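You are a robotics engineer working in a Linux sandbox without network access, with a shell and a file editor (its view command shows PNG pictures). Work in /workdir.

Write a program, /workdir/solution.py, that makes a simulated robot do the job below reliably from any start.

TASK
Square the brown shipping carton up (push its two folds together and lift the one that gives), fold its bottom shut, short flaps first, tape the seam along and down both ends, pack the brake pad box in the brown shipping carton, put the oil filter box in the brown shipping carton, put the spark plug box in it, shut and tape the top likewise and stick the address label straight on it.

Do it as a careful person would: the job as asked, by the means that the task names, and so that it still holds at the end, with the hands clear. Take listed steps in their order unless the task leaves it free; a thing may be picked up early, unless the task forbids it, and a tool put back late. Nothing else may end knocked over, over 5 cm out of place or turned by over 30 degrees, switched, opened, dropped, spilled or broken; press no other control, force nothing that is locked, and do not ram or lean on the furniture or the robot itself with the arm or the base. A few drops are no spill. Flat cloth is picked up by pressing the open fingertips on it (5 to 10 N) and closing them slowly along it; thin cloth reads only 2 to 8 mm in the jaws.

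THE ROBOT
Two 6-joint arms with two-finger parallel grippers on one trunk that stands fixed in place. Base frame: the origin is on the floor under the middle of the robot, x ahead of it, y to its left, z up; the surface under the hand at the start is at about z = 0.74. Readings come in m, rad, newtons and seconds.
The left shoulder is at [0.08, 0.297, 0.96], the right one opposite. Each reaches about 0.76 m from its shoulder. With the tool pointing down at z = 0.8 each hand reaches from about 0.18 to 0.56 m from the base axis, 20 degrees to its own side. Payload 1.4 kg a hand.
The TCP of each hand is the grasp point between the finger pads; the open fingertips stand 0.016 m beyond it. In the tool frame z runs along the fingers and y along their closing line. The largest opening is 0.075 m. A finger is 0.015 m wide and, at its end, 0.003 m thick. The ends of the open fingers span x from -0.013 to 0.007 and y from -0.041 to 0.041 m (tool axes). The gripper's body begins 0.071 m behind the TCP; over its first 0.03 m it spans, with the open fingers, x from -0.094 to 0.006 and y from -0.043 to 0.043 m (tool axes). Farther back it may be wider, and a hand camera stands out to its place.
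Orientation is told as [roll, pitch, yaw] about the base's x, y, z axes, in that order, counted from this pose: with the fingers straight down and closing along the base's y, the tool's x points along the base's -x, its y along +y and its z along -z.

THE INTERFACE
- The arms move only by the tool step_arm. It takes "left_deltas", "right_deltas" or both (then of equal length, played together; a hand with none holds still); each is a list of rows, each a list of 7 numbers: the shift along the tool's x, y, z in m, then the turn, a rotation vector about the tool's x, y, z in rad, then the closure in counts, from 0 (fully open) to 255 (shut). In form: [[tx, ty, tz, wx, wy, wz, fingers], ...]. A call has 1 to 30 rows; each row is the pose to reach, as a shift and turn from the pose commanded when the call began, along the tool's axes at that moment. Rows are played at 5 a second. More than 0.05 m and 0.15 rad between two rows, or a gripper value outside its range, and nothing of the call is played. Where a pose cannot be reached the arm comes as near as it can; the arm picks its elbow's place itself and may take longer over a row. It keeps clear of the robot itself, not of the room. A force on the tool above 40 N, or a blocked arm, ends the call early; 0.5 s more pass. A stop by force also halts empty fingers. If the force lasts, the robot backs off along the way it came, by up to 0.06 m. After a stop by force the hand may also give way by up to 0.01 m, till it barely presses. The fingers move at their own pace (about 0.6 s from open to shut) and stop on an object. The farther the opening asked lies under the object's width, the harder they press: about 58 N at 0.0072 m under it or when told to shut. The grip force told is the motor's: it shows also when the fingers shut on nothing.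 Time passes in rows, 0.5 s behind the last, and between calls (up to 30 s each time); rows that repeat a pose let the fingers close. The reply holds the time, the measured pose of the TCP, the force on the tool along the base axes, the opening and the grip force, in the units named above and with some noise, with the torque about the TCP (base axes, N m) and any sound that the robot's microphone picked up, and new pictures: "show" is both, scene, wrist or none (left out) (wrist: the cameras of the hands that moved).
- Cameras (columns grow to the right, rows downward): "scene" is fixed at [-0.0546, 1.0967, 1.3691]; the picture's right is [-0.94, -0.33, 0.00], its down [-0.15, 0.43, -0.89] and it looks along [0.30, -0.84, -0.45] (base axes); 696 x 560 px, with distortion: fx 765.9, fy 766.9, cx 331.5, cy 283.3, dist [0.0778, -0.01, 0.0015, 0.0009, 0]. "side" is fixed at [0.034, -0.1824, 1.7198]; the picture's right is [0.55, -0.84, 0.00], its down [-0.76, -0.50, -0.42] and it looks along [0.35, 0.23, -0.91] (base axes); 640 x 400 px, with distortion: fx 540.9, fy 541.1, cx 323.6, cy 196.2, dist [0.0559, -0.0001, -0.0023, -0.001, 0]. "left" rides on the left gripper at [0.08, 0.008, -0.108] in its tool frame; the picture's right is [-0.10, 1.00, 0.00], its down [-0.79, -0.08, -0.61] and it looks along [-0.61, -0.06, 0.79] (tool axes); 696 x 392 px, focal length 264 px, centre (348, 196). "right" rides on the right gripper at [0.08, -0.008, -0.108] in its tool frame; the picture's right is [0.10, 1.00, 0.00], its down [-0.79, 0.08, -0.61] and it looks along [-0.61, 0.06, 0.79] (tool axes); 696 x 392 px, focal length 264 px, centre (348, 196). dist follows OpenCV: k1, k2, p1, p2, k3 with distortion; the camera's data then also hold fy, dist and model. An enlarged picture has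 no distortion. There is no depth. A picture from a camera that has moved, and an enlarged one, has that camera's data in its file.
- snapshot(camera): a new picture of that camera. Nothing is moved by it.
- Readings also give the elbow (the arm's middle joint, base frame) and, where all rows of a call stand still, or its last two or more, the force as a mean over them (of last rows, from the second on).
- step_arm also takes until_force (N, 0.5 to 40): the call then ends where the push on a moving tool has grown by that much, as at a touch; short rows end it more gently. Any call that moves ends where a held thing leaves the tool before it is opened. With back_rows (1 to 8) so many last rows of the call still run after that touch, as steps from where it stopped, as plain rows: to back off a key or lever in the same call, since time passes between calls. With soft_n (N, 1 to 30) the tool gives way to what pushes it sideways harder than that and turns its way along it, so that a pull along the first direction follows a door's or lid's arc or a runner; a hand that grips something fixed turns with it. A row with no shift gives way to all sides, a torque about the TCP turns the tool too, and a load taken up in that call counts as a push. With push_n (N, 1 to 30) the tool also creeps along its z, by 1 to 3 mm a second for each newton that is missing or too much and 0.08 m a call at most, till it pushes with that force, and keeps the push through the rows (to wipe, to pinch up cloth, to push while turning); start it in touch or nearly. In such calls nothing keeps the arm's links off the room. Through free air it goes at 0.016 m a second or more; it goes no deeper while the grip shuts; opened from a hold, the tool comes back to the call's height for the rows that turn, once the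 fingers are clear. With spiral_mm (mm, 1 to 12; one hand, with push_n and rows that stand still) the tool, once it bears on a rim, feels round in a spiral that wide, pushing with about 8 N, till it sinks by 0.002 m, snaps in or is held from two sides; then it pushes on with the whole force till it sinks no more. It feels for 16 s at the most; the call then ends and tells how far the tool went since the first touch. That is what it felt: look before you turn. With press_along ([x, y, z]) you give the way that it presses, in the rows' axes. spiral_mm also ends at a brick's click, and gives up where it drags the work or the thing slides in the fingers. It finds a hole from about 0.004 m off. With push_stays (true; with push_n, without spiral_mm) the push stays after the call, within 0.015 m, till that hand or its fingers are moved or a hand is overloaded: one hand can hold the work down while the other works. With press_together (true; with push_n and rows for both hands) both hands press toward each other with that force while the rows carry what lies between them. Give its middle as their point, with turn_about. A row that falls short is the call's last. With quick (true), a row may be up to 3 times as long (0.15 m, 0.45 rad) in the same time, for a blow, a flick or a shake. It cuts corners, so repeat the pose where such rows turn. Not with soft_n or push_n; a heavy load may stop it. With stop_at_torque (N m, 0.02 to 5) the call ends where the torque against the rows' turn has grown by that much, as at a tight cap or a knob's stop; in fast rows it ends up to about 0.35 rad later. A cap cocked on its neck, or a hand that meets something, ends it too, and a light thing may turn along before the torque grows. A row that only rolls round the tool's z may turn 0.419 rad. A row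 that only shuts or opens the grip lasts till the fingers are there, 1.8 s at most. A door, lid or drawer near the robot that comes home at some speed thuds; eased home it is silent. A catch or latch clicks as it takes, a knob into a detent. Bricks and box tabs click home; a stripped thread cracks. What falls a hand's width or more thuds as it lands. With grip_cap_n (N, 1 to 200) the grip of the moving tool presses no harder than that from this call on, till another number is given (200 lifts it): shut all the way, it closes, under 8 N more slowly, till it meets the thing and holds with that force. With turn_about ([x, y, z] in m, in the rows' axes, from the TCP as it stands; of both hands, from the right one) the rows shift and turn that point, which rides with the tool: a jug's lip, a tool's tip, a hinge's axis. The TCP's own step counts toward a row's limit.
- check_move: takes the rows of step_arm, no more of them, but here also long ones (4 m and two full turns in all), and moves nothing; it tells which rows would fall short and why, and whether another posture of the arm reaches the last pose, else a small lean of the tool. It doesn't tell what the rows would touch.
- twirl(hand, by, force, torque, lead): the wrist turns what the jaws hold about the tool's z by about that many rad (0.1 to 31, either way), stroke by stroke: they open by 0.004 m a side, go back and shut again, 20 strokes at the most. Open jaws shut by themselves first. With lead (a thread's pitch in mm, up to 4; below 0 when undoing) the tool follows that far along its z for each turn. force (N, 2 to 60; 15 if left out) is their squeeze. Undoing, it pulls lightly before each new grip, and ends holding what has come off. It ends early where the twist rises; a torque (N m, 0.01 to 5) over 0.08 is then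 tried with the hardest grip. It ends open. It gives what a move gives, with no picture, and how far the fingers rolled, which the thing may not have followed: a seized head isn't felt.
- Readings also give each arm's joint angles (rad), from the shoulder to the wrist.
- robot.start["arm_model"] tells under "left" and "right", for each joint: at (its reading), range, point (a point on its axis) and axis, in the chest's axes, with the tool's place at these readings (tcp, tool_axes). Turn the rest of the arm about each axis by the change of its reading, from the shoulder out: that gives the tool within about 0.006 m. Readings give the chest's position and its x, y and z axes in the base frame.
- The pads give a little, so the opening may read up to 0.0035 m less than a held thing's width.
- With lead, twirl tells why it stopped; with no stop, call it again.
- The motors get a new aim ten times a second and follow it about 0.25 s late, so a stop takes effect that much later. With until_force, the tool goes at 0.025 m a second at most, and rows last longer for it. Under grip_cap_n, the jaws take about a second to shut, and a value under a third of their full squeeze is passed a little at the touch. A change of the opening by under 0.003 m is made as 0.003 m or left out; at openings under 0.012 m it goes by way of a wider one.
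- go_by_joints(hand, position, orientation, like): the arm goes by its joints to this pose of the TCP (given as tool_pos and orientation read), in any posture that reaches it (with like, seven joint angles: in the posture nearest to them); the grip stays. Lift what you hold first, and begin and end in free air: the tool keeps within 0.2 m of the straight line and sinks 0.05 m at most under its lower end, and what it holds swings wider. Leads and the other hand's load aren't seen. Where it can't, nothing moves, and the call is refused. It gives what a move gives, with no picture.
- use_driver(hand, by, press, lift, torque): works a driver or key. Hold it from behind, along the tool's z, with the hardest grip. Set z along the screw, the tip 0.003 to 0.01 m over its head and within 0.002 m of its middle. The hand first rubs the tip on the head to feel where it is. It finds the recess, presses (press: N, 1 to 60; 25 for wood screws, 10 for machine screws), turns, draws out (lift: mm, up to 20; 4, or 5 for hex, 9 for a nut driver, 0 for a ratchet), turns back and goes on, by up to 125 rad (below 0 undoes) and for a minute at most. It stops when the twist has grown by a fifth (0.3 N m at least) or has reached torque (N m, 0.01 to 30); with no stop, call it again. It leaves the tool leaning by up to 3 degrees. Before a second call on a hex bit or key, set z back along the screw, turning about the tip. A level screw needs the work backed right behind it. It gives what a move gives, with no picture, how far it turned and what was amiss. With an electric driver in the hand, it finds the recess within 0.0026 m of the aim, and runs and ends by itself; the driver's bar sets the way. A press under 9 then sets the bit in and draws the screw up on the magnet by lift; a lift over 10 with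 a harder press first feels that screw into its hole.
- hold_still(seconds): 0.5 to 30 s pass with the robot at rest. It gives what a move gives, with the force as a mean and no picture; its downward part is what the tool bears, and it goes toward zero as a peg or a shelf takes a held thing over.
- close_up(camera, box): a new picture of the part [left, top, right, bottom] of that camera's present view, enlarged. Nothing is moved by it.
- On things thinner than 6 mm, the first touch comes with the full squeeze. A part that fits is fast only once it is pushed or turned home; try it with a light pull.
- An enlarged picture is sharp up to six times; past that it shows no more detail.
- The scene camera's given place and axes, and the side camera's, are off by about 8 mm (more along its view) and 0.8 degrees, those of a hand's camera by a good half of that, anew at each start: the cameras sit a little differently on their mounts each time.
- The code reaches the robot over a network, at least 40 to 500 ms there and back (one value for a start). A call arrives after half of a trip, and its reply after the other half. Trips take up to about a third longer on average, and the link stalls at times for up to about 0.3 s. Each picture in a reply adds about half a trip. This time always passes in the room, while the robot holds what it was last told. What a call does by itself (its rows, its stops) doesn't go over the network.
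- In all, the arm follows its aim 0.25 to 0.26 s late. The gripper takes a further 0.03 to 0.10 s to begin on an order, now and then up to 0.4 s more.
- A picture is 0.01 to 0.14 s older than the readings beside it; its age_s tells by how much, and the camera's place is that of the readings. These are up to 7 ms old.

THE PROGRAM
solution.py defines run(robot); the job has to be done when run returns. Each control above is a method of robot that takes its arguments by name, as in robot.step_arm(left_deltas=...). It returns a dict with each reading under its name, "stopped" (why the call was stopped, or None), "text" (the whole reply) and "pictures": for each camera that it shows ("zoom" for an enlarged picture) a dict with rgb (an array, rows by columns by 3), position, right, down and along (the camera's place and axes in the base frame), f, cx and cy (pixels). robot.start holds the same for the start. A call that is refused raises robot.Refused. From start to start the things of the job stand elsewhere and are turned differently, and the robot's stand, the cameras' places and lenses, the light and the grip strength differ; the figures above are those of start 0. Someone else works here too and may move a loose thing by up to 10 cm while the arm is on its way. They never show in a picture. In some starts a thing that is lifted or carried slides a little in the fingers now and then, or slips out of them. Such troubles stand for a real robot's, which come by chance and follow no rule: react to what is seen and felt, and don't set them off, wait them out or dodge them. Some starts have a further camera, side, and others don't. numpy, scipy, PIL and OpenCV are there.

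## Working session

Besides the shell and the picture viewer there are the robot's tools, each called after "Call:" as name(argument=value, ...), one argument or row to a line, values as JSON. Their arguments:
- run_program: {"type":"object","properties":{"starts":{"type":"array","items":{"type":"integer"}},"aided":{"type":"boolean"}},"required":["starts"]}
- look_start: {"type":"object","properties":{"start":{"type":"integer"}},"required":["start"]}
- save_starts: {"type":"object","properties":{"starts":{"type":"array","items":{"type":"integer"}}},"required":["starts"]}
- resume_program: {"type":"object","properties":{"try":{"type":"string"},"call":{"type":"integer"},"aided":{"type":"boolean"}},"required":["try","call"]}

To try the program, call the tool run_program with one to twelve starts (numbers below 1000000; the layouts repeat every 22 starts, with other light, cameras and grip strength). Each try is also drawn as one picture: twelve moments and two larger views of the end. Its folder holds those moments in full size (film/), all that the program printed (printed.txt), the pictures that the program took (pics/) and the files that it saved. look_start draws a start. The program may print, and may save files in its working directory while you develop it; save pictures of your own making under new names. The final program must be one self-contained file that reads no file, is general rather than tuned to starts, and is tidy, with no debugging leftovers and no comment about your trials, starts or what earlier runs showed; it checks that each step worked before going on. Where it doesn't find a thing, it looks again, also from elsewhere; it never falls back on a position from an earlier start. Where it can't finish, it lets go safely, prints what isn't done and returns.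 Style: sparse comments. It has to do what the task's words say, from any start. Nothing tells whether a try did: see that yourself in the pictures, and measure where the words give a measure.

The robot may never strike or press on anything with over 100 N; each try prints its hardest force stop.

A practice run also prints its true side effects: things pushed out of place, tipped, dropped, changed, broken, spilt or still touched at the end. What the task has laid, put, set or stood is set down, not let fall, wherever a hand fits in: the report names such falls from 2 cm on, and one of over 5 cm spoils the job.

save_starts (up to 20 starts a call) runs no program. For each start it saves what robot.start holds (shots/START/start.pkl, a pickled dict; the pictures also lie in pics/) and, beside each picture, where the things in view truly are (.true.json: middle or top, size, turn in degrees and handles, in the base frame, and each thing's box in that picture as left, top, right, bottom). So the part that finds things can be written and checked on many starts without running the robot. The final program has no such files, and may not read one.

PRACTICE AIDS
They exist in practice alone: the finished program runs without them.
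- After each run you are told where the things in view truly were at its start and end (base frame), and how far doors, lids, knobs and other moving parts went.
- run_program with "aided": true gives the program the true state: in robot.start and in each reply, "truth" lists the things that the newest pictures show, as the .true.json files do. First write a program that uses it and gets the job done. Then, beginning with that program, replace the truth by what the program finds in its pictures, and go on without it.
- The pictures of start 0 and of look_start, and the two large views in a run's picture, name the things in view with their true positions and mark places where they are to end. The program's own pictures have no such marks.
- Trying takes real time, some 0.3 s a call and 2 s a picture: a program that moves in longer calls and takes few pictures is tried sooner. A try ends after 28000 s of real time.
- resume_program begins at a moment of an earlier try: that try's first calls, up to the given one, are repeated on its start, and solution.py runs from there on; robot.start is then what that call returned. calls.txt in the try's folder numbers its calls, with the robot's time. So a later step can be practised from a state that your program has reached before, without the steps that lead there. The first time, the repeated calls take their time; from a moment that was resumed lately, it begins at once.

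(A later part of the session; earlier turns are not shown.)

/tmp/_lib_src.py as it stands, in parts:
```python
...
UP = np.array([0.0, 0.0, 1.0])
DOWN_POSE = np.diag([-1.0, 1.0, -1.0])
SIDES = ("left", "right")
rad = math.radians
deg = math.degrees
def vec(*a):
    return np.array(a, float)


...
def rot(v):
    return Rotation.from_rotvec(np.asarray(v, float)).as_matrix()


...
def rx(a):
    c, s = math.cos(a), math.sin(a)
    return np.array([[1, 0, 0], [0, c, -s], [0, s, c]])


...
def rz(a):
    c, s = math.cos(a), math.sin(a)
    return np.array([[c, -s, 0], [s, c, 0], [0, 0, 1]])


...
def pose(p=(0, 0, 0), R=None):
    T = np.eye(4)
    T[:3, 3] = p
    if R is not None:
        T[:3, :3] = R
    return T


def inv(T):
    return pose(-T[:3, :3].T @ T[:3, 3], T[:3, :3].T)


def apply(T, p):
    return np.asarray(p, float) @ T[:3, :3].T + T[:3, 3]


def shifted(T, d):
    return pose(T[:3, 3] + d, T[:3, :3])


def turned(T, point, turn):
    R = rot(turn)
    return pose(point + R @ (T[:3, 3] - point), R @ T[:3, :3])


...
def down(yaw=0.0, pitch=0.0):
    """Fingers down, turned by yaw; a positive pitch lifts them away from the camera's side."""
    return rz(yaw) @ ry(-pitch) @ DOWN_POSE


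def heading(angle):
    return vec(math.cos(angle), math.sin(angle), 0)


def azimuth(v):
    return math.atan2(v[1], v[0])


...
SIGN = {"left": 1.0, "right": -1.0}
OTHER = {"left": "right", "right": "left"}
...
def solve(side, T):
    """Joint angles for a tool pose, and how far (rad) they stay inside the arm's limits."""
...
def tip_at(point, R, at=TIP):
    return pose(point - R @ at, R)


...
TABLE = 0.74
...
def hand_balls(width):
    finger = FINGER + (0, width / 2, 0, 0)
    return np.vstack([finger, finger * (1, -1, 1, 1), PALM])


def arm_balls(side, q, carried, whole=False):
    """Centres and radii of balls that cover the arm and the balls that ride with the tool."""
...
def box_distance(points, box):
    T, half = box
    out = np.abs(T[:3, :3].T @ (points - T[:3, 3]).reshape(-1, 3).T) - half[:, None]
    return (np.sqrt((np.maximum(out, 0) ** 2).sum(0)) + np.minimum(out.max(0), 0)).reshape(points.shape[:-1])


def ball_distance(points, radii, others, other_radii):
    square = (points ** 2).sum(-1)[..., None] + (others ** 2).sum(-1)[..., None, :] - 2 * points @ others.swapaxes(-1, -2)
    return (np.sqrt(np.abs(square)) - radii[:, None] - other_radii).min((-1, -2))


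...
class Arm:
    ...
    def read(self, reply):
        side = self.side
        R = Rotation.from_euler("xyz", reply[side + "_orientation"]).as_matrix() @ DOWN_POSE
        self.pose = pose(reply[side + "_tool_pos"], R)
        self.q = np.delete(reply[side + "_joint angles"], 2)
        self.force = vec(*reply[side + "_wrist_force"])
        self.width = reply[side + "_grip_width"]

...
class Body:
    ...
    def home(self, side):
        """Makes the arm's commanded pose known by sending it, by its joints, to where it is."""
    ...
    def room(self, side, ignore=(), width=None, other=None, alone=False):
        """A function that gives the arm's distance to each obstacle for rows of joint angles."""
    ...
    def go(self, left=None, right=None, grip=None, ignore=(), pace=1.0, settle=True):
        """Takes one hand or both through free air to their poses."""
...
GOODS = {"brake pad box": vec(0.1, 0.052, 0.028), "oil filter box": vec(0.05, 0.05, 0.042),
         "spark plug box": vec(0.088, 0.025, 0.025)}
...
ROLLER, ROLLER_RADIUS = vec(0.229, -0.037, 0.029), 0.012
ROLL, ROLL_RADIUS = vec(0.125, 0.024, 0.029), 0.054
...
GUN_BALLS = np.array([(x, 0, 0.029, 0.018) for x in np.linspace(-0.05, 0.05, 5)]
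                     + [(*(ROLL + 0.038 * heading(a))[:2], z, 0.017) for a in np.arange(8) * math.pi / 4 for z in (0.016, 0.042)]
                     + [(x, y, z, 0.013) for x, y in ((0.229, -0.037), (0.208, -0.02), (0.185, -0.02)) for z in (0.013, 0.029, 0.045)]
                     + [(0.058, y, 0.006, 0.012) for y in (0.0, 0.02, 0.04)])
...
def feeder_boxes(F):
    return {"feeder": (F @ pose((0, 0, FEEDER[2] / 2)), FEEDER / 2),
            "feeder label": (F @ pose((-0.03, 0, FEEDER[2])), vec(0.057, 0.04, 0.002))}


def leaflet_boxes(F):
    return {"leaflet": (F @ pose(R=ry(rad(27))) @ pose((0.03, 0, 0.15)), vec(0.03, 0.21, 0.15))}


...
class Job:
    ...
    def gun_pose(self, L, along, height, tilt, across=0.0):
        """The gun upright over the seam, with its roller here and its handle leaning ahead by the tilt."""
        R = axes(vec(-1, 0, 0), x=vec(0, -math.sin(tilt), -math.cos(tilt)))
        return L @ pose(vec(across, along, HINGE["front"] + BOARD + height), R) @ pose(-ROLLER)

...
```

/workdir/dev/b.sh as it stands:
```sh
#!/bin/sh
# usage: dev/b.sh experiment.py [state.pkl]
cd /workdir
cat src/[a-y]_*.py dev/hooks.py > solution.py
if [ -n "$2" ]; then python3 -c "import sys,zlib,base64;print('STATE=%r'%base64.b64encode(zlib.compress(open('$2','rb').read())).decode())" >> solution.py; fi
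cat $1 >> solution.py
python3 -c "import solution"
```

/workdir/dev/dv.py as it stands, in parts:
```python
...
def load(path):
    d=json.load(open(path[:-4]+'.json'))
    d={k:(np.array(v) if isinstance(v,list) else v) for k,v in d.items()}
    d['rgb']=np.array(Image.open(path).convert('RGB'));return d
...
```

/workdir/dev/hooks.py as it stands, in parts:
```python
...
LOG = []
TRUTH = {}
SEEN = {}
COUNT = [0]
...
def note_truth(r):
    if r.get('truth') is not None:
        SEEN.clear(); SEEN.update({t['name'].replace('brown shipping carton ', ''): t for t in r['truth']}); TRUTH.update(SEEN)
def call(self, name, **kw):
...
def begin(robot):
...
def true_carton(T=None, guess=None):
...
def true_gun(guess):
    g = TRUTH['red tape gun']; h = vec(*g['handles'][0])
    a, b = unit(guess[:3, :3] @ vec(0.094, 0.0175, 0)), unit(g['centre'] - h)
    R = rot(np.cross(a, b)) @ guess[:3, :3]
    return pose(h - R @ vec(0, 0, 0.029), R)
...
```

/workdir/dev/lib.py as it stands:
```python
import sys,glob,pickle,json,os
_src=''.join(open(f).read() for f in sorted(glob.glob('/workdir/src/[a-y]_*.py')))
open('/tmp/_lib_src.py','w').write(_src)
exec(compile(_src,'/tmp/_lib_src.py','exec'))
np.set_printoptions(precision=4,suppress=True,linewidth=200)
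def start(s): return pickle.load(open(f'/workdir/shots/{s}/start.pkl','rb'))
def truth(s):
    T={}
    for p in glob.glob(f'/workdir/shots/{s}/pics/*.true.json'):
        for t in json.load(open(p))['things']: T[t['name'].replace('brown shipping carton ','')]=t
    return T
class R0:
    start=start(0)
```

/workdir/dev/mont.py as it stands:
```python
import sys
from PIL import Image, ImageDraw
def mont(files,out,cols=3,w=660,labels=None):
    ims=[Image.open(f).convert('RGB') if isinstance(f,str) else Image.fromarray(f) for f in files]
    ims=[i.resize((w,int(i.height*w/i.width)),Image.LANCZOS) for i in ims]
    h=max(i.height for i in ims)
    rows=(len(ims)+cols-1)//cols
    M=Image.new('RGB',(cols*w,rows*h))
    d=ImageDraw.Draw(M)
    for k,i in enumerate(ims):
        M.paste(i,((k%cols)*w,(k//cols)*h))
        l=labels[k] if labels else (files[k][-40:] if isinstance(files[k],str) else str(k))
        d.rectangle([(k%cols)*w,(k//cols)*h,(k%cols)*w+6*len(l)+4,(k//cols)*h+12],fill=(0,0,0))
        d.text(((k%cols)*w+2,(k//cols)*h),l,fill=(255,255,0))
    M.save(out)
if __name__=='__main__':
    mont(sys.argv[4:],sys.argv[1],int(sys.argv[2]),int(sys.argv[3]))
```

Call:
resume_program(
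  try="runs/031_start13",
  call=168,
  aided=true,
)

```text
start 13: the program ran to its end; ended at 337 s after 15 calls; force stops 0; side effects: order gun is still touched; picture: runs/032_start13/film.png
truly, at the start (base frame, m): brown shipping carton middle [0.36, -0.004, 0.742], turned -79.0 degrees; brake pad box middle [0.609, 0.14, 0.754], turned 154.0 degrees; brown shipping carton inside top [0.316, -0.013, 0.818], turned -79.0 degrees; oil filter box middle [0.461, 0.182, 0.761], turned 164.0 degrees; spark plug box middle [0.383, 0.281, 0.752], turned 52.0 degrees; address label middle [0.421, -0.406, 0.815], turned -84.0 degrees; brown shipping carton back bottom flap middle [0.3, -0.168, 0.751], turned to 0.0 degrees (shut 90.0, open 0.0); brown shipping carton back wall middle [0.387, -0.152, 0.751], turned to 178.0 degrees (shut 90.0, open 0.0); brown shipping carton right bottom flap middle [0.31, -0.197, 0.744], turned to -0.0 degrees (shut 90.0, open 0.0); brown shipping carton right wall middle [0.393, -0.181, 0.744], turned to 2.0 degrees (shut 90.0, open 0.0); brown shipping carton front bottom flap middle [0.272, -0.021, 0.742], turned to 0.0 degrees (shut 90.0, open 0.0); brown shipping carton left bottom flap middle [0.271, 0.009, 0.748], turned to 0.0 degrees (shut 90.0, open 0.0); brown shipping carton left wall middle [0.354, 0.025, 0.748], turned to 2.0 degrees (shut 90.0, open 0.0); brown shipping carton back top flap middle [0.475, -0.135, 0.751], turned to 0.0 degrees (shut 90.0, open 0.0); brown shipping carton left top flap middle [0.437, 0.041, 0.748], turned to 0.0 degrees (shut 90.0, open 0.0); brown shipping carton right top flap middle [0.477, -0.165, 0.744], turned to -0.0 degrees (shut 90.0, open 0.0)
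truly, at the end (base frame, m): brown shipping carton middle [0.397, 0.013, 0.866], turned -56.0 degrees; brake pad box middle [0.609, 0.14, 0.754], turned 154.0 degrees; brown shipping carton inside top [0.461, 0.055, 0.911], turned -56.0 degrees; oil filter box middle [0.487, 0.278, 0.761], turned 163.0 degrees; spark plug box middle [0.383, 0.281, 0.752], turned 52.0 degrees; address label middle [0.421, -0.406, 0.815], turned -84.0 degrees; red tape gun middle [0.298, 0.269, 1.011], turned -60.0 degrees; brown shipping carton left wall middle [0.404, 0.142, 0.866], turned to 87.5 degrees (shut 90.0, open 0.0); brown shipping carton left bottom flap middle [0.423, 0.109, 0.913], turned to 90.1 degrees (shut 90.0, open 0.0); brown shipping carton left top flap middle [0.404, 0.142, 0.782], turned to 0.0 degrees (shut 90.0, open 0.0); brown shipping carton front bottom flap middle [0.429, 0.034, 0.917], turned to 90.3 degrees (shut 90.0, open 0.0); brown shipping carton back bottom flap middle [0.497, 0.071, 0.917], turned to 90.3 degrees (shut 90.0, open 0.0); brown shipping carton back wall middle [0.528, 0.092, 0.866], turned to 92.5 degrees (shut 90.0, open 0.0); brown shipping carton right bottom flap middle [0.502, -0.004, 0.913], turned to 90.2 degrees (shut 90.0, open 0.0); brown shipping carton front top flap middle [0.397, 0.013, 0.778], turned to 0.2 degrees (shut 90.0, open 0.0); brown shipping carton back top flap middle [0.527, 0.092, 0.778], turned to 1.7 degrees (shut 90.0, open 0.0)
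truly, parts that move: brown shipping carton back bottom flap turns from 90 (shut) to 0 (open) degrees: 0 at the start, 0 to 90.3 on the way, 90.3 at the end; brown shipping carton back wall turns from 90 (shut) to 0 (open) degrees: 178 at the start, 92.5 to 178 on the way, 92.5 at the end; brown shipping carton right bottom flap turns from 90 (shut) to 0 (open) degrees: -0 at the start, -0 to 90.2 on the way, 90.2 at the end; brown shipping carton right wall turns from 90 (shut) to 0 (open) degrees: 2 at the start, 2 to 87.5 on the way, 87.5 at the end; brown shipping carton front bottom flap turns from 90 (shut) to 0 (open) degrees: 0 at the start, 0 to 90.3 on the way, 90.3 at the end; brown shipping carton left bottom flap turns from 90 (shut) to 0 (open) degrees: 0 at the start, 0 to 90.1 on the way, 90.1 at the end; brown shipping carton left wall turns from 90 (shut) to 0 (open) degrees: 2 at the start, 2 to 87.5 on the way, 87.5 at the end; brown shipping carton back top flap turns from 90 (shut) to 0 (open) degrees: 0 at the start, 0 to 4.3 on the way, 1.7 at the end
#169 0.100 0.014 aim=[0.002 0.1   0.014] read=[0.002 0.098 0.012] true=[0.006 0.098 0.012]: th=88 fb=90 bb=90 lb=90 rb=90 c=[0.463 0.053 0.866] yaw=34 turn=90 tilt=0 FL=[-4 -4 -3] FR=[ -2 -11  -7]
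#170 0.130 0.025 aim=[0.002 0.13  0.025] read=[0.005 0.136 0.022] true=[0.007 0.137 0.021]: th=88 fb=90 bb=90 lb=90 rb=90 c=[0.463 0.053 0.866] yaw=34 turn=90 tilt=0 FL=[-5 -4 -3] FR=[ -2 -12  -8]
#173 0.160 0.03 aim=[0.002 0.16  0.03 ] read=[0.006 0.167 0.028] true=[0.009 0.166 0.026]: th=88 fb=90 bb=90 lb=90 rb=90 c=[0.463 0.053 0.866] yaw=34 turn=90 tilt=0 FL=[-5 -4 -2] FR=[ -2 -13  -9]
#176 0.180 0.03 aim=[0.002 0.18  0.03 ] read=[-0.013  0.169 -0.026] true=[-0.008  0.168 -0.028]: th=88 fb=90 bb=90 lb=90 rb=90 c=[0.463 0.053 0.866] yaw=34 turn=90 tilt=0 FL=[-4 -5 -3] FR=[ 0 -5 -5]
#177 0.200 0.03 aim=[0.002 0.2   0.03 ] read=[-0.018  0.183 -0.023] true=[-0.011  0.184 -0.025]: th=88 fb=90 bb=90 lb=90 rb=90 c=[0.463 0.053 0.866] yaw=34 turn=90 tilt=0 FL=[-3 -4 -2] FR=[ 0 -3 -2]
  msg 180 heard: snap
#180 0.220 0.03 aim=[0.002 0.22  0.03 ] read=[-0.026  0.193 -0.03 ] true=[-0.021  0.194 -0.034]: th=88 fb=90 bb=90 lb=90 rb=90 c=[0.463 0.053 0.866] yaw=34 turn=90 tilt=0 FL=[-4 -4 -2] FR=[-1 -3 -3]
#181 0.240 0.03 aim=[0.002 0.24  0.03 ] read=[-0.033  0.201 -0.036] true=[-0.029  0.201 -0.038]: th=88 fb=90 bb=90 lb=90 rb=90 c=[0.463 0.053 0.866] yaw=34 turn=90 tilt=0 FL=[-3 -5 -2] FR=[-1 -3 -3]
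```

```bash
cd /workdir; cat > dev/tp.py <<'E'
from lib import *
exec(open('/workdir/dev/hooks.py').read())
L=pickle.load(open(sys.argv[1]+'/log.pkl','rb'))
d=pickle.load(open(sys.argv[2],'rb')); H=d['job']['v']['H']; TRUTH.update(d['truth'])
for l in L:
    r=l['r']; note_truth(r)
    if l['n']>=int(sys.argv[3]) and 'right_tool_pos' in r:
        T=pose(r['right_tool_pos'],Rotation.from_euler("xyz", r["right_orientation"]).as_matrix()@DOWN_POSE); G=true_gun(T@inv(H))
        c=true_carton(TRUTH); F=pose(c.T[:3,3],rz(azimuth(c.T[:3,1])-math.pi/2)); g=inv(F)@G
        print(l['n'],r['clock'],(apply(g,ROLLER)-(0,0,0.0543)).round(3),'phi',round(deg(math.atan2(-g[1,0],-g[2,0])),1),[x for x in r['text'].split('\n') if 'heard' in x],np.degrees(np.delete(r['right_joint angles'],2)).round())
E
python3 dev/tp.py runs/032_start13 runs/031_start13/state_end.pkl 0; python3 dev/mont.py /tmp/m.png 2 700 runs/032_start13/pics/*zoom.png
```

```text
169 324.1 [0.006 0.098 0.012] phi 45.7 [] [ 74.  38.  67.  -4. 138. -38.]
170 325.9 [0.008 0.137 0.021] phi 44.0 [] [ 77.  44.  54.   3. 140. -36.]
173 328.2 [0.009 0.167 0.026] phi 44.1 [] [ 79.  53.  36.  12. 142. -35.]
176 330.6 [-0.007  0.168 -0.028] phi 51.2 [] [ 81.  67.  20.  25. 143. -35.]
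177 332.1 [-0.011  0.184 -0.025] phi 49.9 [] [ 82.  68.  16.  26. 144. -34.]
180 334.3 [-0.02   0.195 -0.034] phi 49.7 ['heard: snap'] [ 83.  69.  16.  26. 145. -34.]
181 335.8 [-0.028  0.202 -0.038] phi 50.2 [] [ 84.  70.  16.  26. 146. -33.]
```

View /tmp/m.png

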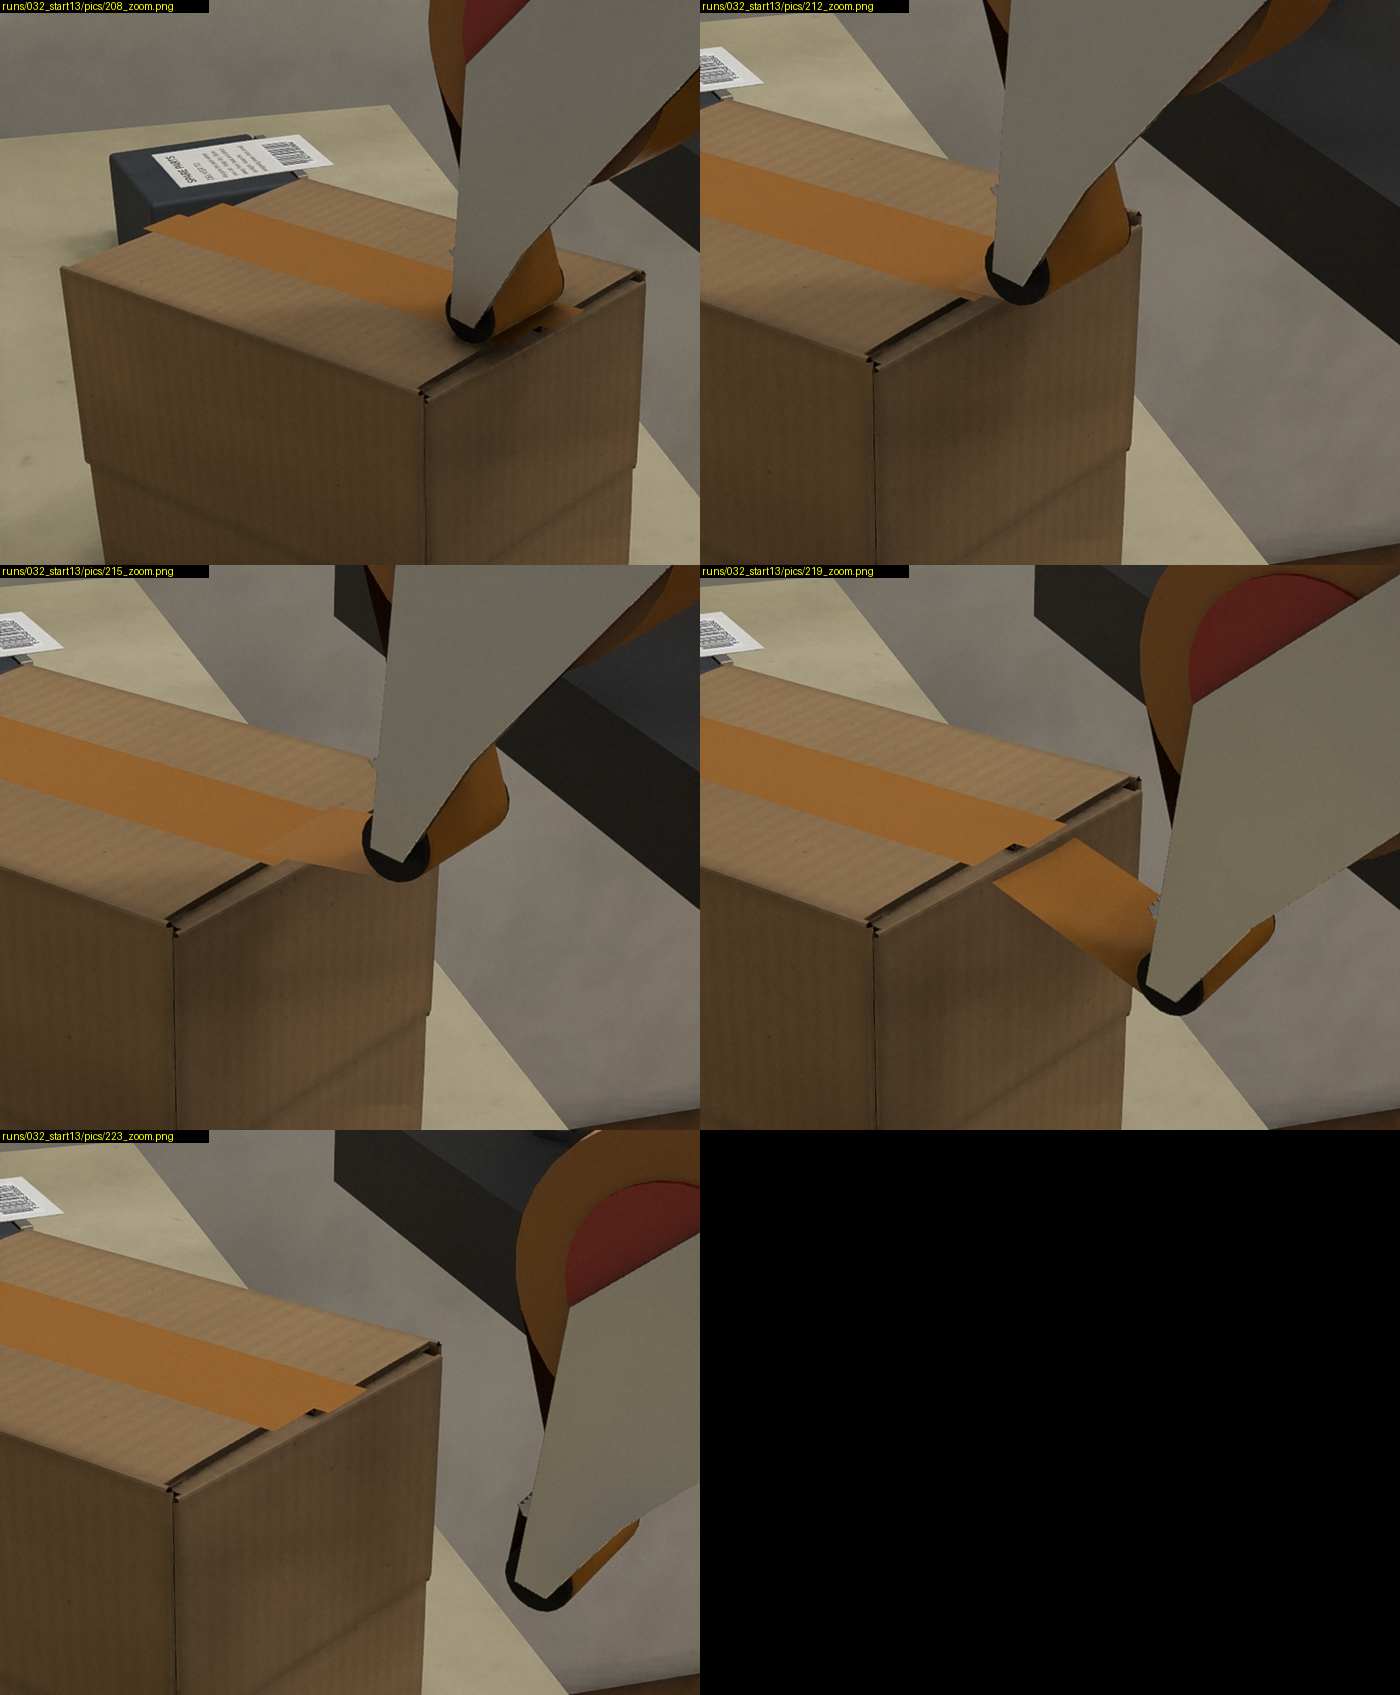

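```bash
cd /workdir
grep -o '"[^"]*goal[^}]*}' start0/pics/*.json shots/0/pics/*.json | head -5; cd dev; cat > f7.py <<'E'
from lib import *
b=Body(R0); b.boxes.pop('table')
job=Job(R0)
H=pose((0.035,0,0.024),down(math.pi,-rad(10)))
b.right.carried=np.c_[apply(inv(H),GUN_BALLS[:,:3]),GUN_BALLS[:,3]]
RB=b.right.balls(0.022); b.right.width=b.right.opening=0.022
P2=[(0.10,0.012,42),(0.121,-0.05,42),(0.15,-0.03,35),(0.19,0.03,25)]
def lean(az,l,spin): return rot(rad(l)*np.cross(UP,heading(rad(az))))@down(rad(spin))
OPT=[(az,l,sp) for az in (-30,0,30,60) for l in (20,35,50,62,72) for sp in (0,-45,-90,-135,45,90)]
for x,y,yaw in ((0.44,-0.02,47),(0.44,-0.08,35),(0.44,-0.08,47),(0.44,-0.08,60),(0.5,-0.03,47),(0.39,-0.03,47)):
  for top in (0.921,0.849):
    L=pose((x,y,top-0.0543),rz(rad(yaw)))
    sol=[solve('right',job.gun_pose(L,u,h,rad(p))@H) for u,h,p in P2]
    balls=arm_balls('right',np.array([q for q,_ in sol]),RB,True)
    def left(T):
        q,s=solve('left',T)
        if s<0.1: return -1
        p,r=arm_balls('left',q,hand_balls(0),True)
        d=ball_distance(p,r,*balls).min()
        c=(box_distance(p[0],(L,vec(0.079,0.109,0.0543)))-r); c=np.r_[c[8:20],c[28:]].min()
        return min(s/0.3*0.04,d,c*3)
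    out=[]
    for ac in (0.035,0.062):
        for u in (0.08,0.03,-0.02,-0.07):
            m,o=max((left(L@tip_at(vec(ac,u,0.0543),lean(*o))),o) for o in OPT); out.append(f"{1000*m:.0f}{o}".replace(' ',''))
    print(x,y,yaw,top,f"s{min(s for _,s in sol):.2f}",' '.join(out))
E
python3 f7.py
```

```text
0.44 -0.02 47 0.921 s0.89 11(30,72,-135) 20(30,50,45) 11(30,50,0) 6(30,72,-135) 34(30,72,-135) 38(30,72,0) 33(30,72,0) 15(30,62,45)
0.44 -0.02 47 0.849 s0.69 11(30,72,-135) 16(30,50,45) 11(30,50,0) 0(30,72,-135) 34(30,72,-135) 40(30,62,45) 34(30,72,0) 15(30,62,45)
0.44 -0.08 35 0.921 s0.74 10(30,50,45) -1(60,72,-90) -13(60,72,-90) -22(60,62,0) 31(60,72,-90) 10(60,72,-90) -2(60,72,-45) -15(60,72,0)
0.44 -0.08 35 0.849 s0.73 11(30,62,-135) -1(60,72,-90) -9(60,72,-90) -28(60,72,-45) 32(60,72,-90) 14(30,62,45) 1(60,72,-45) -17(60,72,0)
0.44 -0.08 47 0.921 s0.71 11(30,72,-135) 33(30,62,-135) 25(30,62,-135) 14(60,50,0) 34(30,72,-135) 53(30,62,-45) 42(30,72,-135) 17(60,72,-135)
0.44 -0.08 47 0.849 s0.57 11(30,72,-135) 34(30,50,-90) 30(30,62,-135) 23(30,72,-135) 34(30,72,-135) 58(30,62,-45) 42(30,72,-135) 19(60,50,-90)
0.44 -0.08 60 0.921 s0.48 12(0,50,-135) 43(30,50,-90) 57(30,50,-135) 45(30,62,-135) 34(30,72,-135) 63(30,62,-90) 77(30,62,-90) 60(30,72,-135)
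0.44 -0.08 60 0.849 s0.30 13(0,62,-135) 43(30,50,-90) 57(30,50,-135) 45(30,62,-135) 34(0,50,-135) 63(30,62,-90) 81(30,50,-90) 74(30,62,-135)
0.5 -0.03 47 0.921 s0.97 11(30,72,-135) 17(30,50,45) -5(60,72,-90) -11(60,62,0) 33(30,62,45) 33(30,62,45) 11(60,72,-90) 2(60,62,0)
0.5 -0.03 47 0.849 s0.68 11(30,72,-135) 17(30,50,45) -1(30,50,45) -11(60,62,0) 34(30,72,-135) 35(30,72,45) 13(60,72,-90) -1(60,62,0)
0.39 -0.03 47 0.921 s0.76 12(0,35,45) 28(30,62,-135) 23(30,72,-135) 16(30,72,-135) 34(30,72,-135) 50(30,62,0) 42(30,62,0) 41(30,62,0)
0.39 -0.03 47 0.849 s0.69 12(0,50,45) 25(0,35,0) 23(30,72,-135) 23(30,72,-135) 34(30,72,-135) 50(30,62,0) 42(30,62,0) 37(30,72,0)
```

```bash
cd /workdir/dev; cat > f8.py <<'E'
from lib import *
b=Body(R0); b.boxes.pop('table')
H=pose((0.035,0,0.024),down(math.pi,-rad(10)))
for s in range(22):
    T=truth(s); o=f'{s:2d} '
    tp=lambda t:pose((*t['centre'][:2],TABLE),rz(rad(t['yaw'])))
    F=tp(T['label feeder'])@pose(R=rz(math.pi/2)) if 'label feeder' in T else tp(T['address label'])@pose((0,0.026,0),rz(math.pi/2)) if 'address label' in T else None
    if F is not None: o+=f"F {F[0,3]:.2f} {F[1,3]:.2f} {deg(azimuth(F[:3,0])):4.0f} "
    else: o+=' '*18
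    g=T.get('red tape gun')
    if g:
        G=pose((*g['handles'][0][:2],TABLE),rz(rad(g['yaw']))); o+=f"G {G[0,3]:.2f} {G[1,3]:.2f} {g['yaw']:4.0f} "
        for a in (0,15,30,45,60):
            G2=turned(G,apply(G,ROLL),rad(a)*UP); sl=min(solve('right',shifted(G2@H,z*UP))[1] for z in (0,0.08))
            c=(box_distance(apply(G2,GUN_BALLS[:,:3]),feeder_boxes(F)['feeder'])-GUN_BALLS[:,3]).min() if F is not None else 9
            o+=f"| {deg(sl):4.0f} {1000*c:4.0f} "
    o+=' '.join(f"{n[0]}({T[n]['centre'][0]:.2f},{T[n]['centre'][1]:.2f})" for n in GOODS if n in T)
    if 'leaflet' in T: o+=f" L{T['leaflet']['centre'][:2]} {T['leaflet']['yaw']+90}"
    print(o)
E
python3 f8.py
```

```text
 0 F 0.40 -0.29  -11 G 0.34 -0.49    1 |  -24   51 |   -5   50 |   12   52 |   27   51 |   21   50 b(0.38,0.29) o(0.51,0.06) s(0.31,0.41)
 1 F 0.54 -0.46    2 b(0.44,0.07) o(0.58,-0.12) s(0.31,0.15)
 2 F 0.61 -0.31   -2 b(0.48,0.27) o(0.68,0.18) s(0.40,0.40)
 3 F 0.50 -0.43   -7 b(0.50,0.21) o(0.52,0.07) s(0.40,0.26) L[0.753, -0.198] -7.0
 4 F 0.45 -0.25    8 b(0.38,0.45) o(0.46,0.33) s(0.31,0.23)
 5 F 0.53 -0.32   -8 b(0.41,0.22) o(0.61,0.29) s(0.27,0.34) L[0.653, -0.007] 3.0
 6 F 0.72 -0.32    6 b(0.54,0.13) o(0.56,0.27) s(0.42,0.19)
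 7 F 0.51 -0.37    6 b(0.58,0.14) o(0.46,0.21) s(0.58,0.30)
 8 F 0.48 -0.35   11 b(0.49,0.17) o(0.34,0.38) s(0.31,0.24)
 9 F 0.53 -0.39   -1 G 0.35 -0.55    1 |  -17   24 |    1   25 |   17   25 |   20   24 |   -4    2 b(0.38,0.16) o(0.54,0.10) s(0.50,0.32)
10 F 0.49 -0.43  -18 b(0.48,0.19) o(0.30,0.14) s(0.39,0.14)
11 F 0.66 -0.43   -4 b(0.49,0.12) o(0.70,0.17) s(0.57,0.16)
12 F 0.59 -0.33  -16 b(0.47,0.24) o(0.66,0.14) s(0.47,0.37)
13 F 0.45 -0.40    6 b(0.61,0.14) o(0.46,0.18) s(0.38,0.28)
14 F 0.41 -0.37  -17 b(0.30,0.16) o(0.45,0.18) s(0.32,0.32) L[0.656, -0.208] -4.0
15 F 0.52 -0.35   -3 b(0.61,0.12) o(0.40,0.33) s(0.33,0.18)
16 F 0.53 -0.28   -1 b(0.39,0.23) o(0.64,-0.09) s(0.59,0.15)
17 F 0.61 -0.37   12 b(0.67,-0.07) o(0.52,0.23) s(0.64,0.07)
18 F 0.64 -0.30   13 b(0.41,0.23) o(0.55,0.24) s(0.40,0.38)
19 F 0.59 -0.45  -24 b(0.48,0.07) o(0.69,0.12) s(0.53,0.15)
20 F 0.59 -0.41    9 b(0.48,0.14) o(0.63,0.07) s(0.36,0.11)
21 F 0.49 -0.33    3 b(0.35,0.22) o(0.39,0.36) s(0.24,0.33) L[0.696, -0.06] 3.0
```

```bash
cd /workdir; df -h . | tail -1; du -sh runs; cat > dev/x11.py <<'E'
SURVEY = [((0.30, 0.45, 1.02), 15, -15, 0), ((0.43, 0.40, 0.95), -35, -10, 0), ((0.46, 0.24, 0.98), -95, -10, 0),
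          ((0.42, 0.13, 0.93), -20, 15, -40), ((0.30, 0.13, 1.02), -15, -15, 0), ((0.36, 0.25, 0.9), -30, 20, 25)]
def run(robot):
    job = begin(robot); body = job.body
    try:
        for s in SIDES: body.home(s)
        body.boxes['unknown'] = (pose((0.8, 0, 0.74)), vec(0.7, 1.2, 0.08))
        body.boxes.update(leaflet_boxes(pose((0.54, -0.1, TABLE))))
        keep(job, robot.start['pictures'], 'start')
        for (x, y, z), yaw, pitch, roll in SURVEY:
            body.go(**{s: pose((x, SIGN[s] * y + (-0.08 if s == 'right' else 0.0), z), rx(SIGN[s] * rad(roll)) @ down(SIGN[s] * rad(yaw), rad(pitch))) for s in SIDES}, settle=False)
            for s in SIDES: keep(job, body.call('snapshot', camera=s)['pictures'], 'survey')
        for s in robot.start['pictures']:
            if s not in SIDES: keep(job, body.call('snapshot', camera=s)['pictures'], 'survey')
    finally: save()
E
cat >> dev/hooks.py <<'E'
SHOTS = []
def keep(job, pictures, tag):
    for cam, p in pictures.items():
        SHOTS.append(dict(n=COUNT[0], tag=tag, cam=cam, pic={k: cv2.imencode('.png', v)[1] if k == 'rgb' else v for k, v in p.items()}, truth=dict(TRUTH), seen=list(SEEN),
                          arms={s: dict(pose=a.pose.copy(), q=a.q.copy(), width=a.width) for s, a in job.body.arm.items()}))
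def save():
    pickle.dump(LOG, open('log.pkl', 'wb')); pickle.dump(SHOTS, open('shots.pkl', 'wb'))
E
cd dev; python3 - <<'E'
from lib import *
exec(open('x11.py').read())
b=Body(R0)
b.boxes['unknown'] = (pose((0.8, 0, 0.74)), vec(0.7, 1.2, 0.08)); b.boxes.update(leaflet_boxes(pose((0.54, -0.1, TABLE))))
for (x, y, z), yaw, pitch, roll in SURVEY:
    P={s: pose((x, SIGN[s] * y + (-0.08 if s == 'right' else 0.0), z), rx(SIGN[s] * rad(roll)) @ down(SIGN[s] * rad(yaw), rad(pitch))) for s in SIDES}
    Q={s:solve(s,P[s]) for s in SIDES}
    print([(np.degrees(Q[s][0]).round(),round(Q[s][1],2),b.room(s,other=Q[OTHER[s]][0])(Q[s][0][None]).min().round(3)) for s in SIDES])
print(R0.start['left_joint angles'])
for s in range(22):
    st=start(s); print(s,st['left_tool_pos'],st['right_tool_pos'],'side' in st['pictures'],st['pictures']['scene']['position'],st['chest position'])
E
```

```text
/dev/vda        252G  1.9G   80G   3% /
294M	runs
[(array([-28.,  26.,  68., 101.,  93., -13.]), np.float64(-0.22), np.float64(0.16)), (array([-38.,  39.,  47., 108.,  96., -22.]), np.float64(-0.34), np.float64(0.152))]
[(array([ -8.,  40.,  59.,  88.,  97., -42.]), np.float64(0.0), np.float64(0.113)), (array([-18.,  46.,  50.,  90.,  98., -52.]), np.float64(-0.04), np.float64(0.113))]
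[(array([ 19.,  34.,  62.,  86., 100., -76.]), np.float64(0.04), np.float64(0.143)), (array([  8.,  29.,  71.,  81., 100., -87.]), np.float64(0.13), np.float64(0.135))]
[(array([  9.,  16., 108.,  29.,  50.,   5.]), np.float64(0.84), np.float64(0.072)), (array([ -3.,  18., 105.,  41.,  45., -11.]), np.float64(0.76), np.float64(0.072))]
[(array([ 31.,  29.,  64., 102.,  86.,  15.]), np.float64(-0.24), np.float64(0.141)), (array([19., 20., 76., 99., 89.,  4.]), np.float64(-0.19), np.float64(0.141))]
[(array([ 22.,   8., 116.,  44., 110., -14.]), np.float64(0.77), np.float64(0.05)), (array([  7.,   3., 123.,  38., 106., -29.]), np.float64(0.87), np.float64(0.05))]
[0.129, 0.033, 0.0, 1.726, 1.382, 1.581, 0.126]
0 [0.2946, 0.2657, 0.9967] [0.303, -0.387, 0.9787] True [-0.0546  1.0967  1.3691] [0.0001, -0.0001, 0.9601]
1 [0.2662, 0.0637, 0.9972] [0.2979, -0.2575, 1.0108] True [-0.0489 -0.8246  1.1073] [0.0001, 0.0001, 0.96]
2 [0.3426, 0.1964, 0.9539] [0.2645, -0.0572, 0.9967] True [-0.0054  1.1163  1.2466] [-0.0001, -0.0002, 0.96]
3 [0.2703, 0.4561, 0.9752] [0.3568, -0.1631, 0.9538] True [-0.0802  0.7645  1.0466] [0.0001, 0.0, 0.96]
4 [0.2976, 0.2582, 1.0233] [0.269, -0.0074, 0.9545] True [0.0112 0.8387 1.1856] [-0.0001, -0.0, 0.9599]
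5 [0.3261, 0.2655, 0.9523] [0.2647, -0.0541, 1.009] True [0.6273 0.3853 2.0442] [-0.0, -0.0001, 0.96]
6 [0.2684, 0.4599, 0.9768] [0.3545, -0.1708, 0.9534] True [-0.059  -0.6549  1.1085] [0.0002, -0.0001, 0.9599]
7 [0.2393, 0.4848, 1.0158] [0.3104, -0.114, 0.9541] True [0.218  0.097  1.8322] [0.0001, 0.0001, 0.96]
8 [0.3491, 0.1829, 0.9522] [0.2664, -0.0477, 0.9531] True [0.4856 0.8493 1.0738] [0.0002, 0.0, 0.9599]
9 [0.3543, 0.1733, 0.9531] [0.2634, -0.4599, 0.9855] True [ 0.2457 -0.004   1.8092] [-0.0, -0.0, 0.96]
10 [0.3076, 0.1231, 0.9539] [0.3463, -0.1866, 0.954] True [-0.0847 -0.7866  1.0984] [0.0001, -0.0, 0.9599]
11 [0.275, 0.4483, 0.9526] [0.3001, -0.1405, 0.9972] True [ 0.043  -0.7922  1.2123] [-0.0001, -0.0001, 0.96]
12 [0.354, 0.1736, 0.9539] [0.2647, -0.058, 0.9949] True [ 0.0683 -0.691   1.2224] [0.0, 0.0001, 0.96]
13 [0.3769, 0.204, 0.9541] [0.3109, -0.1171, 0.9538] True [0.6452 0.7147 1.214 ] [0.0, -0.0001, 0.96]
14 [0.354, 0.1756, 0.9532] [0.3015, -0.1363, 0.9536] True [0.0595 0.7636 1.2188] [-0.0002, 0.0001, 0.9601]
15 [0.3049, 0.1298, 0.9541] [0.2615, -0.0642, 0.9984] True [0.5838 0.05   1.7274] [-0.0001, 0.0002, 0.9602]
16 [0.305, 0.1339, 0.9533] [0.3106, -0.1159, 0.9543] True [0.1381 0.1956 2.0367] [0.0001, 0.0001, 0.96]
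17 [0.2783, 0.4387, 0.9862] [0.3038, -0.1338, 1.0086] True [ 0.1145 -0.8058  1.1155] [0.0, 0.0001, 0.9601]
18 [0.3425, 0.1966, 0.9532] [0.3181, -0.0944, 0.9539] True [ 0.0722 -0.727   1.1313] [0.0001, -0.0, 0.9601]
19 [0.3555, 0.4766, 0.9548] [0.3182, -0.232, 1.0011] True [ 0.0256 -0.758   1.2731] [0.0, -0.0001, 0.9601]
20 [0.2846, 0.433, 1.0069] [0.3491, -0.1805, 0.9536] True [-0.148  -0.6725  1.1817] [-0.0001, 0.0, 0.96]
21 [0.3428, 0.1964, 0.9535] [0.267, -0.0477, 0.9825] True [0.0648 0.0156 1.7409] [-0.0001, 0.0001, 0.96]
```

```bash
cd /workdir; python3 - <<'E'
s=open('dev/x11.py').read()
a=s.index('SURVEY'); b=s.index('def run')
s=s[:a]+'''SURVEY = [((0.26, 0.42, 0.98), 20, 0, 0), ((0.42, 0.42, 0.96), -35, 0, 10), ((0.45, 0.24, 1.0), -95, -10, -10),
          ((0.42, 0.14, 0.93), -20, 15, -40), ((0.27, 0.14, 0.99), -15, 0, 0), ((0.36, 0.27, 0.9), -30, 20, 25)]
'''+s[b:]
open('dev/x11.py','w').write(s)
E
cd dev; python3 - <<'E'
from lib import *
exec(open('x11.py').read())
b=Body(R0)
b.boxes['unknown'] = (pose((0.8, 0, 0.74)), vec(0.7, 1.2, 0.08)); b.boxes.update(leaflet_boxes(pose((0.54, -0.1, TABLE))))
for (x, y, z), yaw, pitch, roll in SURVEY:
    P={s: pose((x, SIGN[s] * y + (-0.08 if s == 'right' else 0.0), z), rx(SIGN[s] * rad(roll)) @ down(SIGN[s] * rad(yaw), rad(pitch))) for s in SIDES}
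    Q={s:solve(s,P[s]) for s in SIDES}
    print([(np.degrees(Q[s][0]).round(),round(Q[s][1],2),b.room(s,other=Q[OTHER[s]][0])(Q[s][0][None]).min().round(3)) for s in SIDES])
E
cd ..; sh dev/b.sh dev/x11.py
```

```text
[(array([-29.,   1., 104.,  75.,  90.,  -9.]), np.float64(0.22), np.float64(0.098)), (array([-42.,  11.,  92.,  77.,  90., -22.]), np.float64(0.2), np.float64(0.136))]
[(array([ -9.,  29.,  75.,  75., 100., -45.]), np.float64(0.23), np.float64(0.118)), (array([-20.,  34.,  67.,  76.,  99., -56.]), np.float64(0.21), np.float64(0.118))]
[(array([ 15.,  29.,  63.,  87.,  90., -80.]), np.float64(0.02), np.float64(0.162)), (array([  4.,  26.,  68.,  85.,  90., -91.]), np.float64(0.05), np.float64(0.154))]
[(array([  8.,  16., 108.,  30.,  50.,   3.]), np.float64(0.83), np.float64(0.072)), (array([ -5.,  18., 104.,  43.,  45., -13.]), np.float64(0.75), np.float64(0.072))]
[(array([34.,  7., 95., 78., 90., 19.]), np.float64(0.17), np.float64(0.13)), (array([ 20.,  -1., 103.,  78.,  90.,   5.]), np.float64(0.18), np.float64(0.104))]
[(array([ 18.,   7., 118.,  43., 109., -17.]), np.float64(0.79), np.float64(0.05)), (array([  3.,   2., 123.,  37., 105., -33.]), np.float64(0.89), np.float64(0.05))]
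```

```bash
cd /workdir; sed -i 's/((0.45, 0.24, 1.0), -95, -10, -10)/((0.44, 0.24, 0.97), -95, -5, -10)/' dev/x11.py; sh dev/b.sh dev/x11.py
```

```text
(no output)
```

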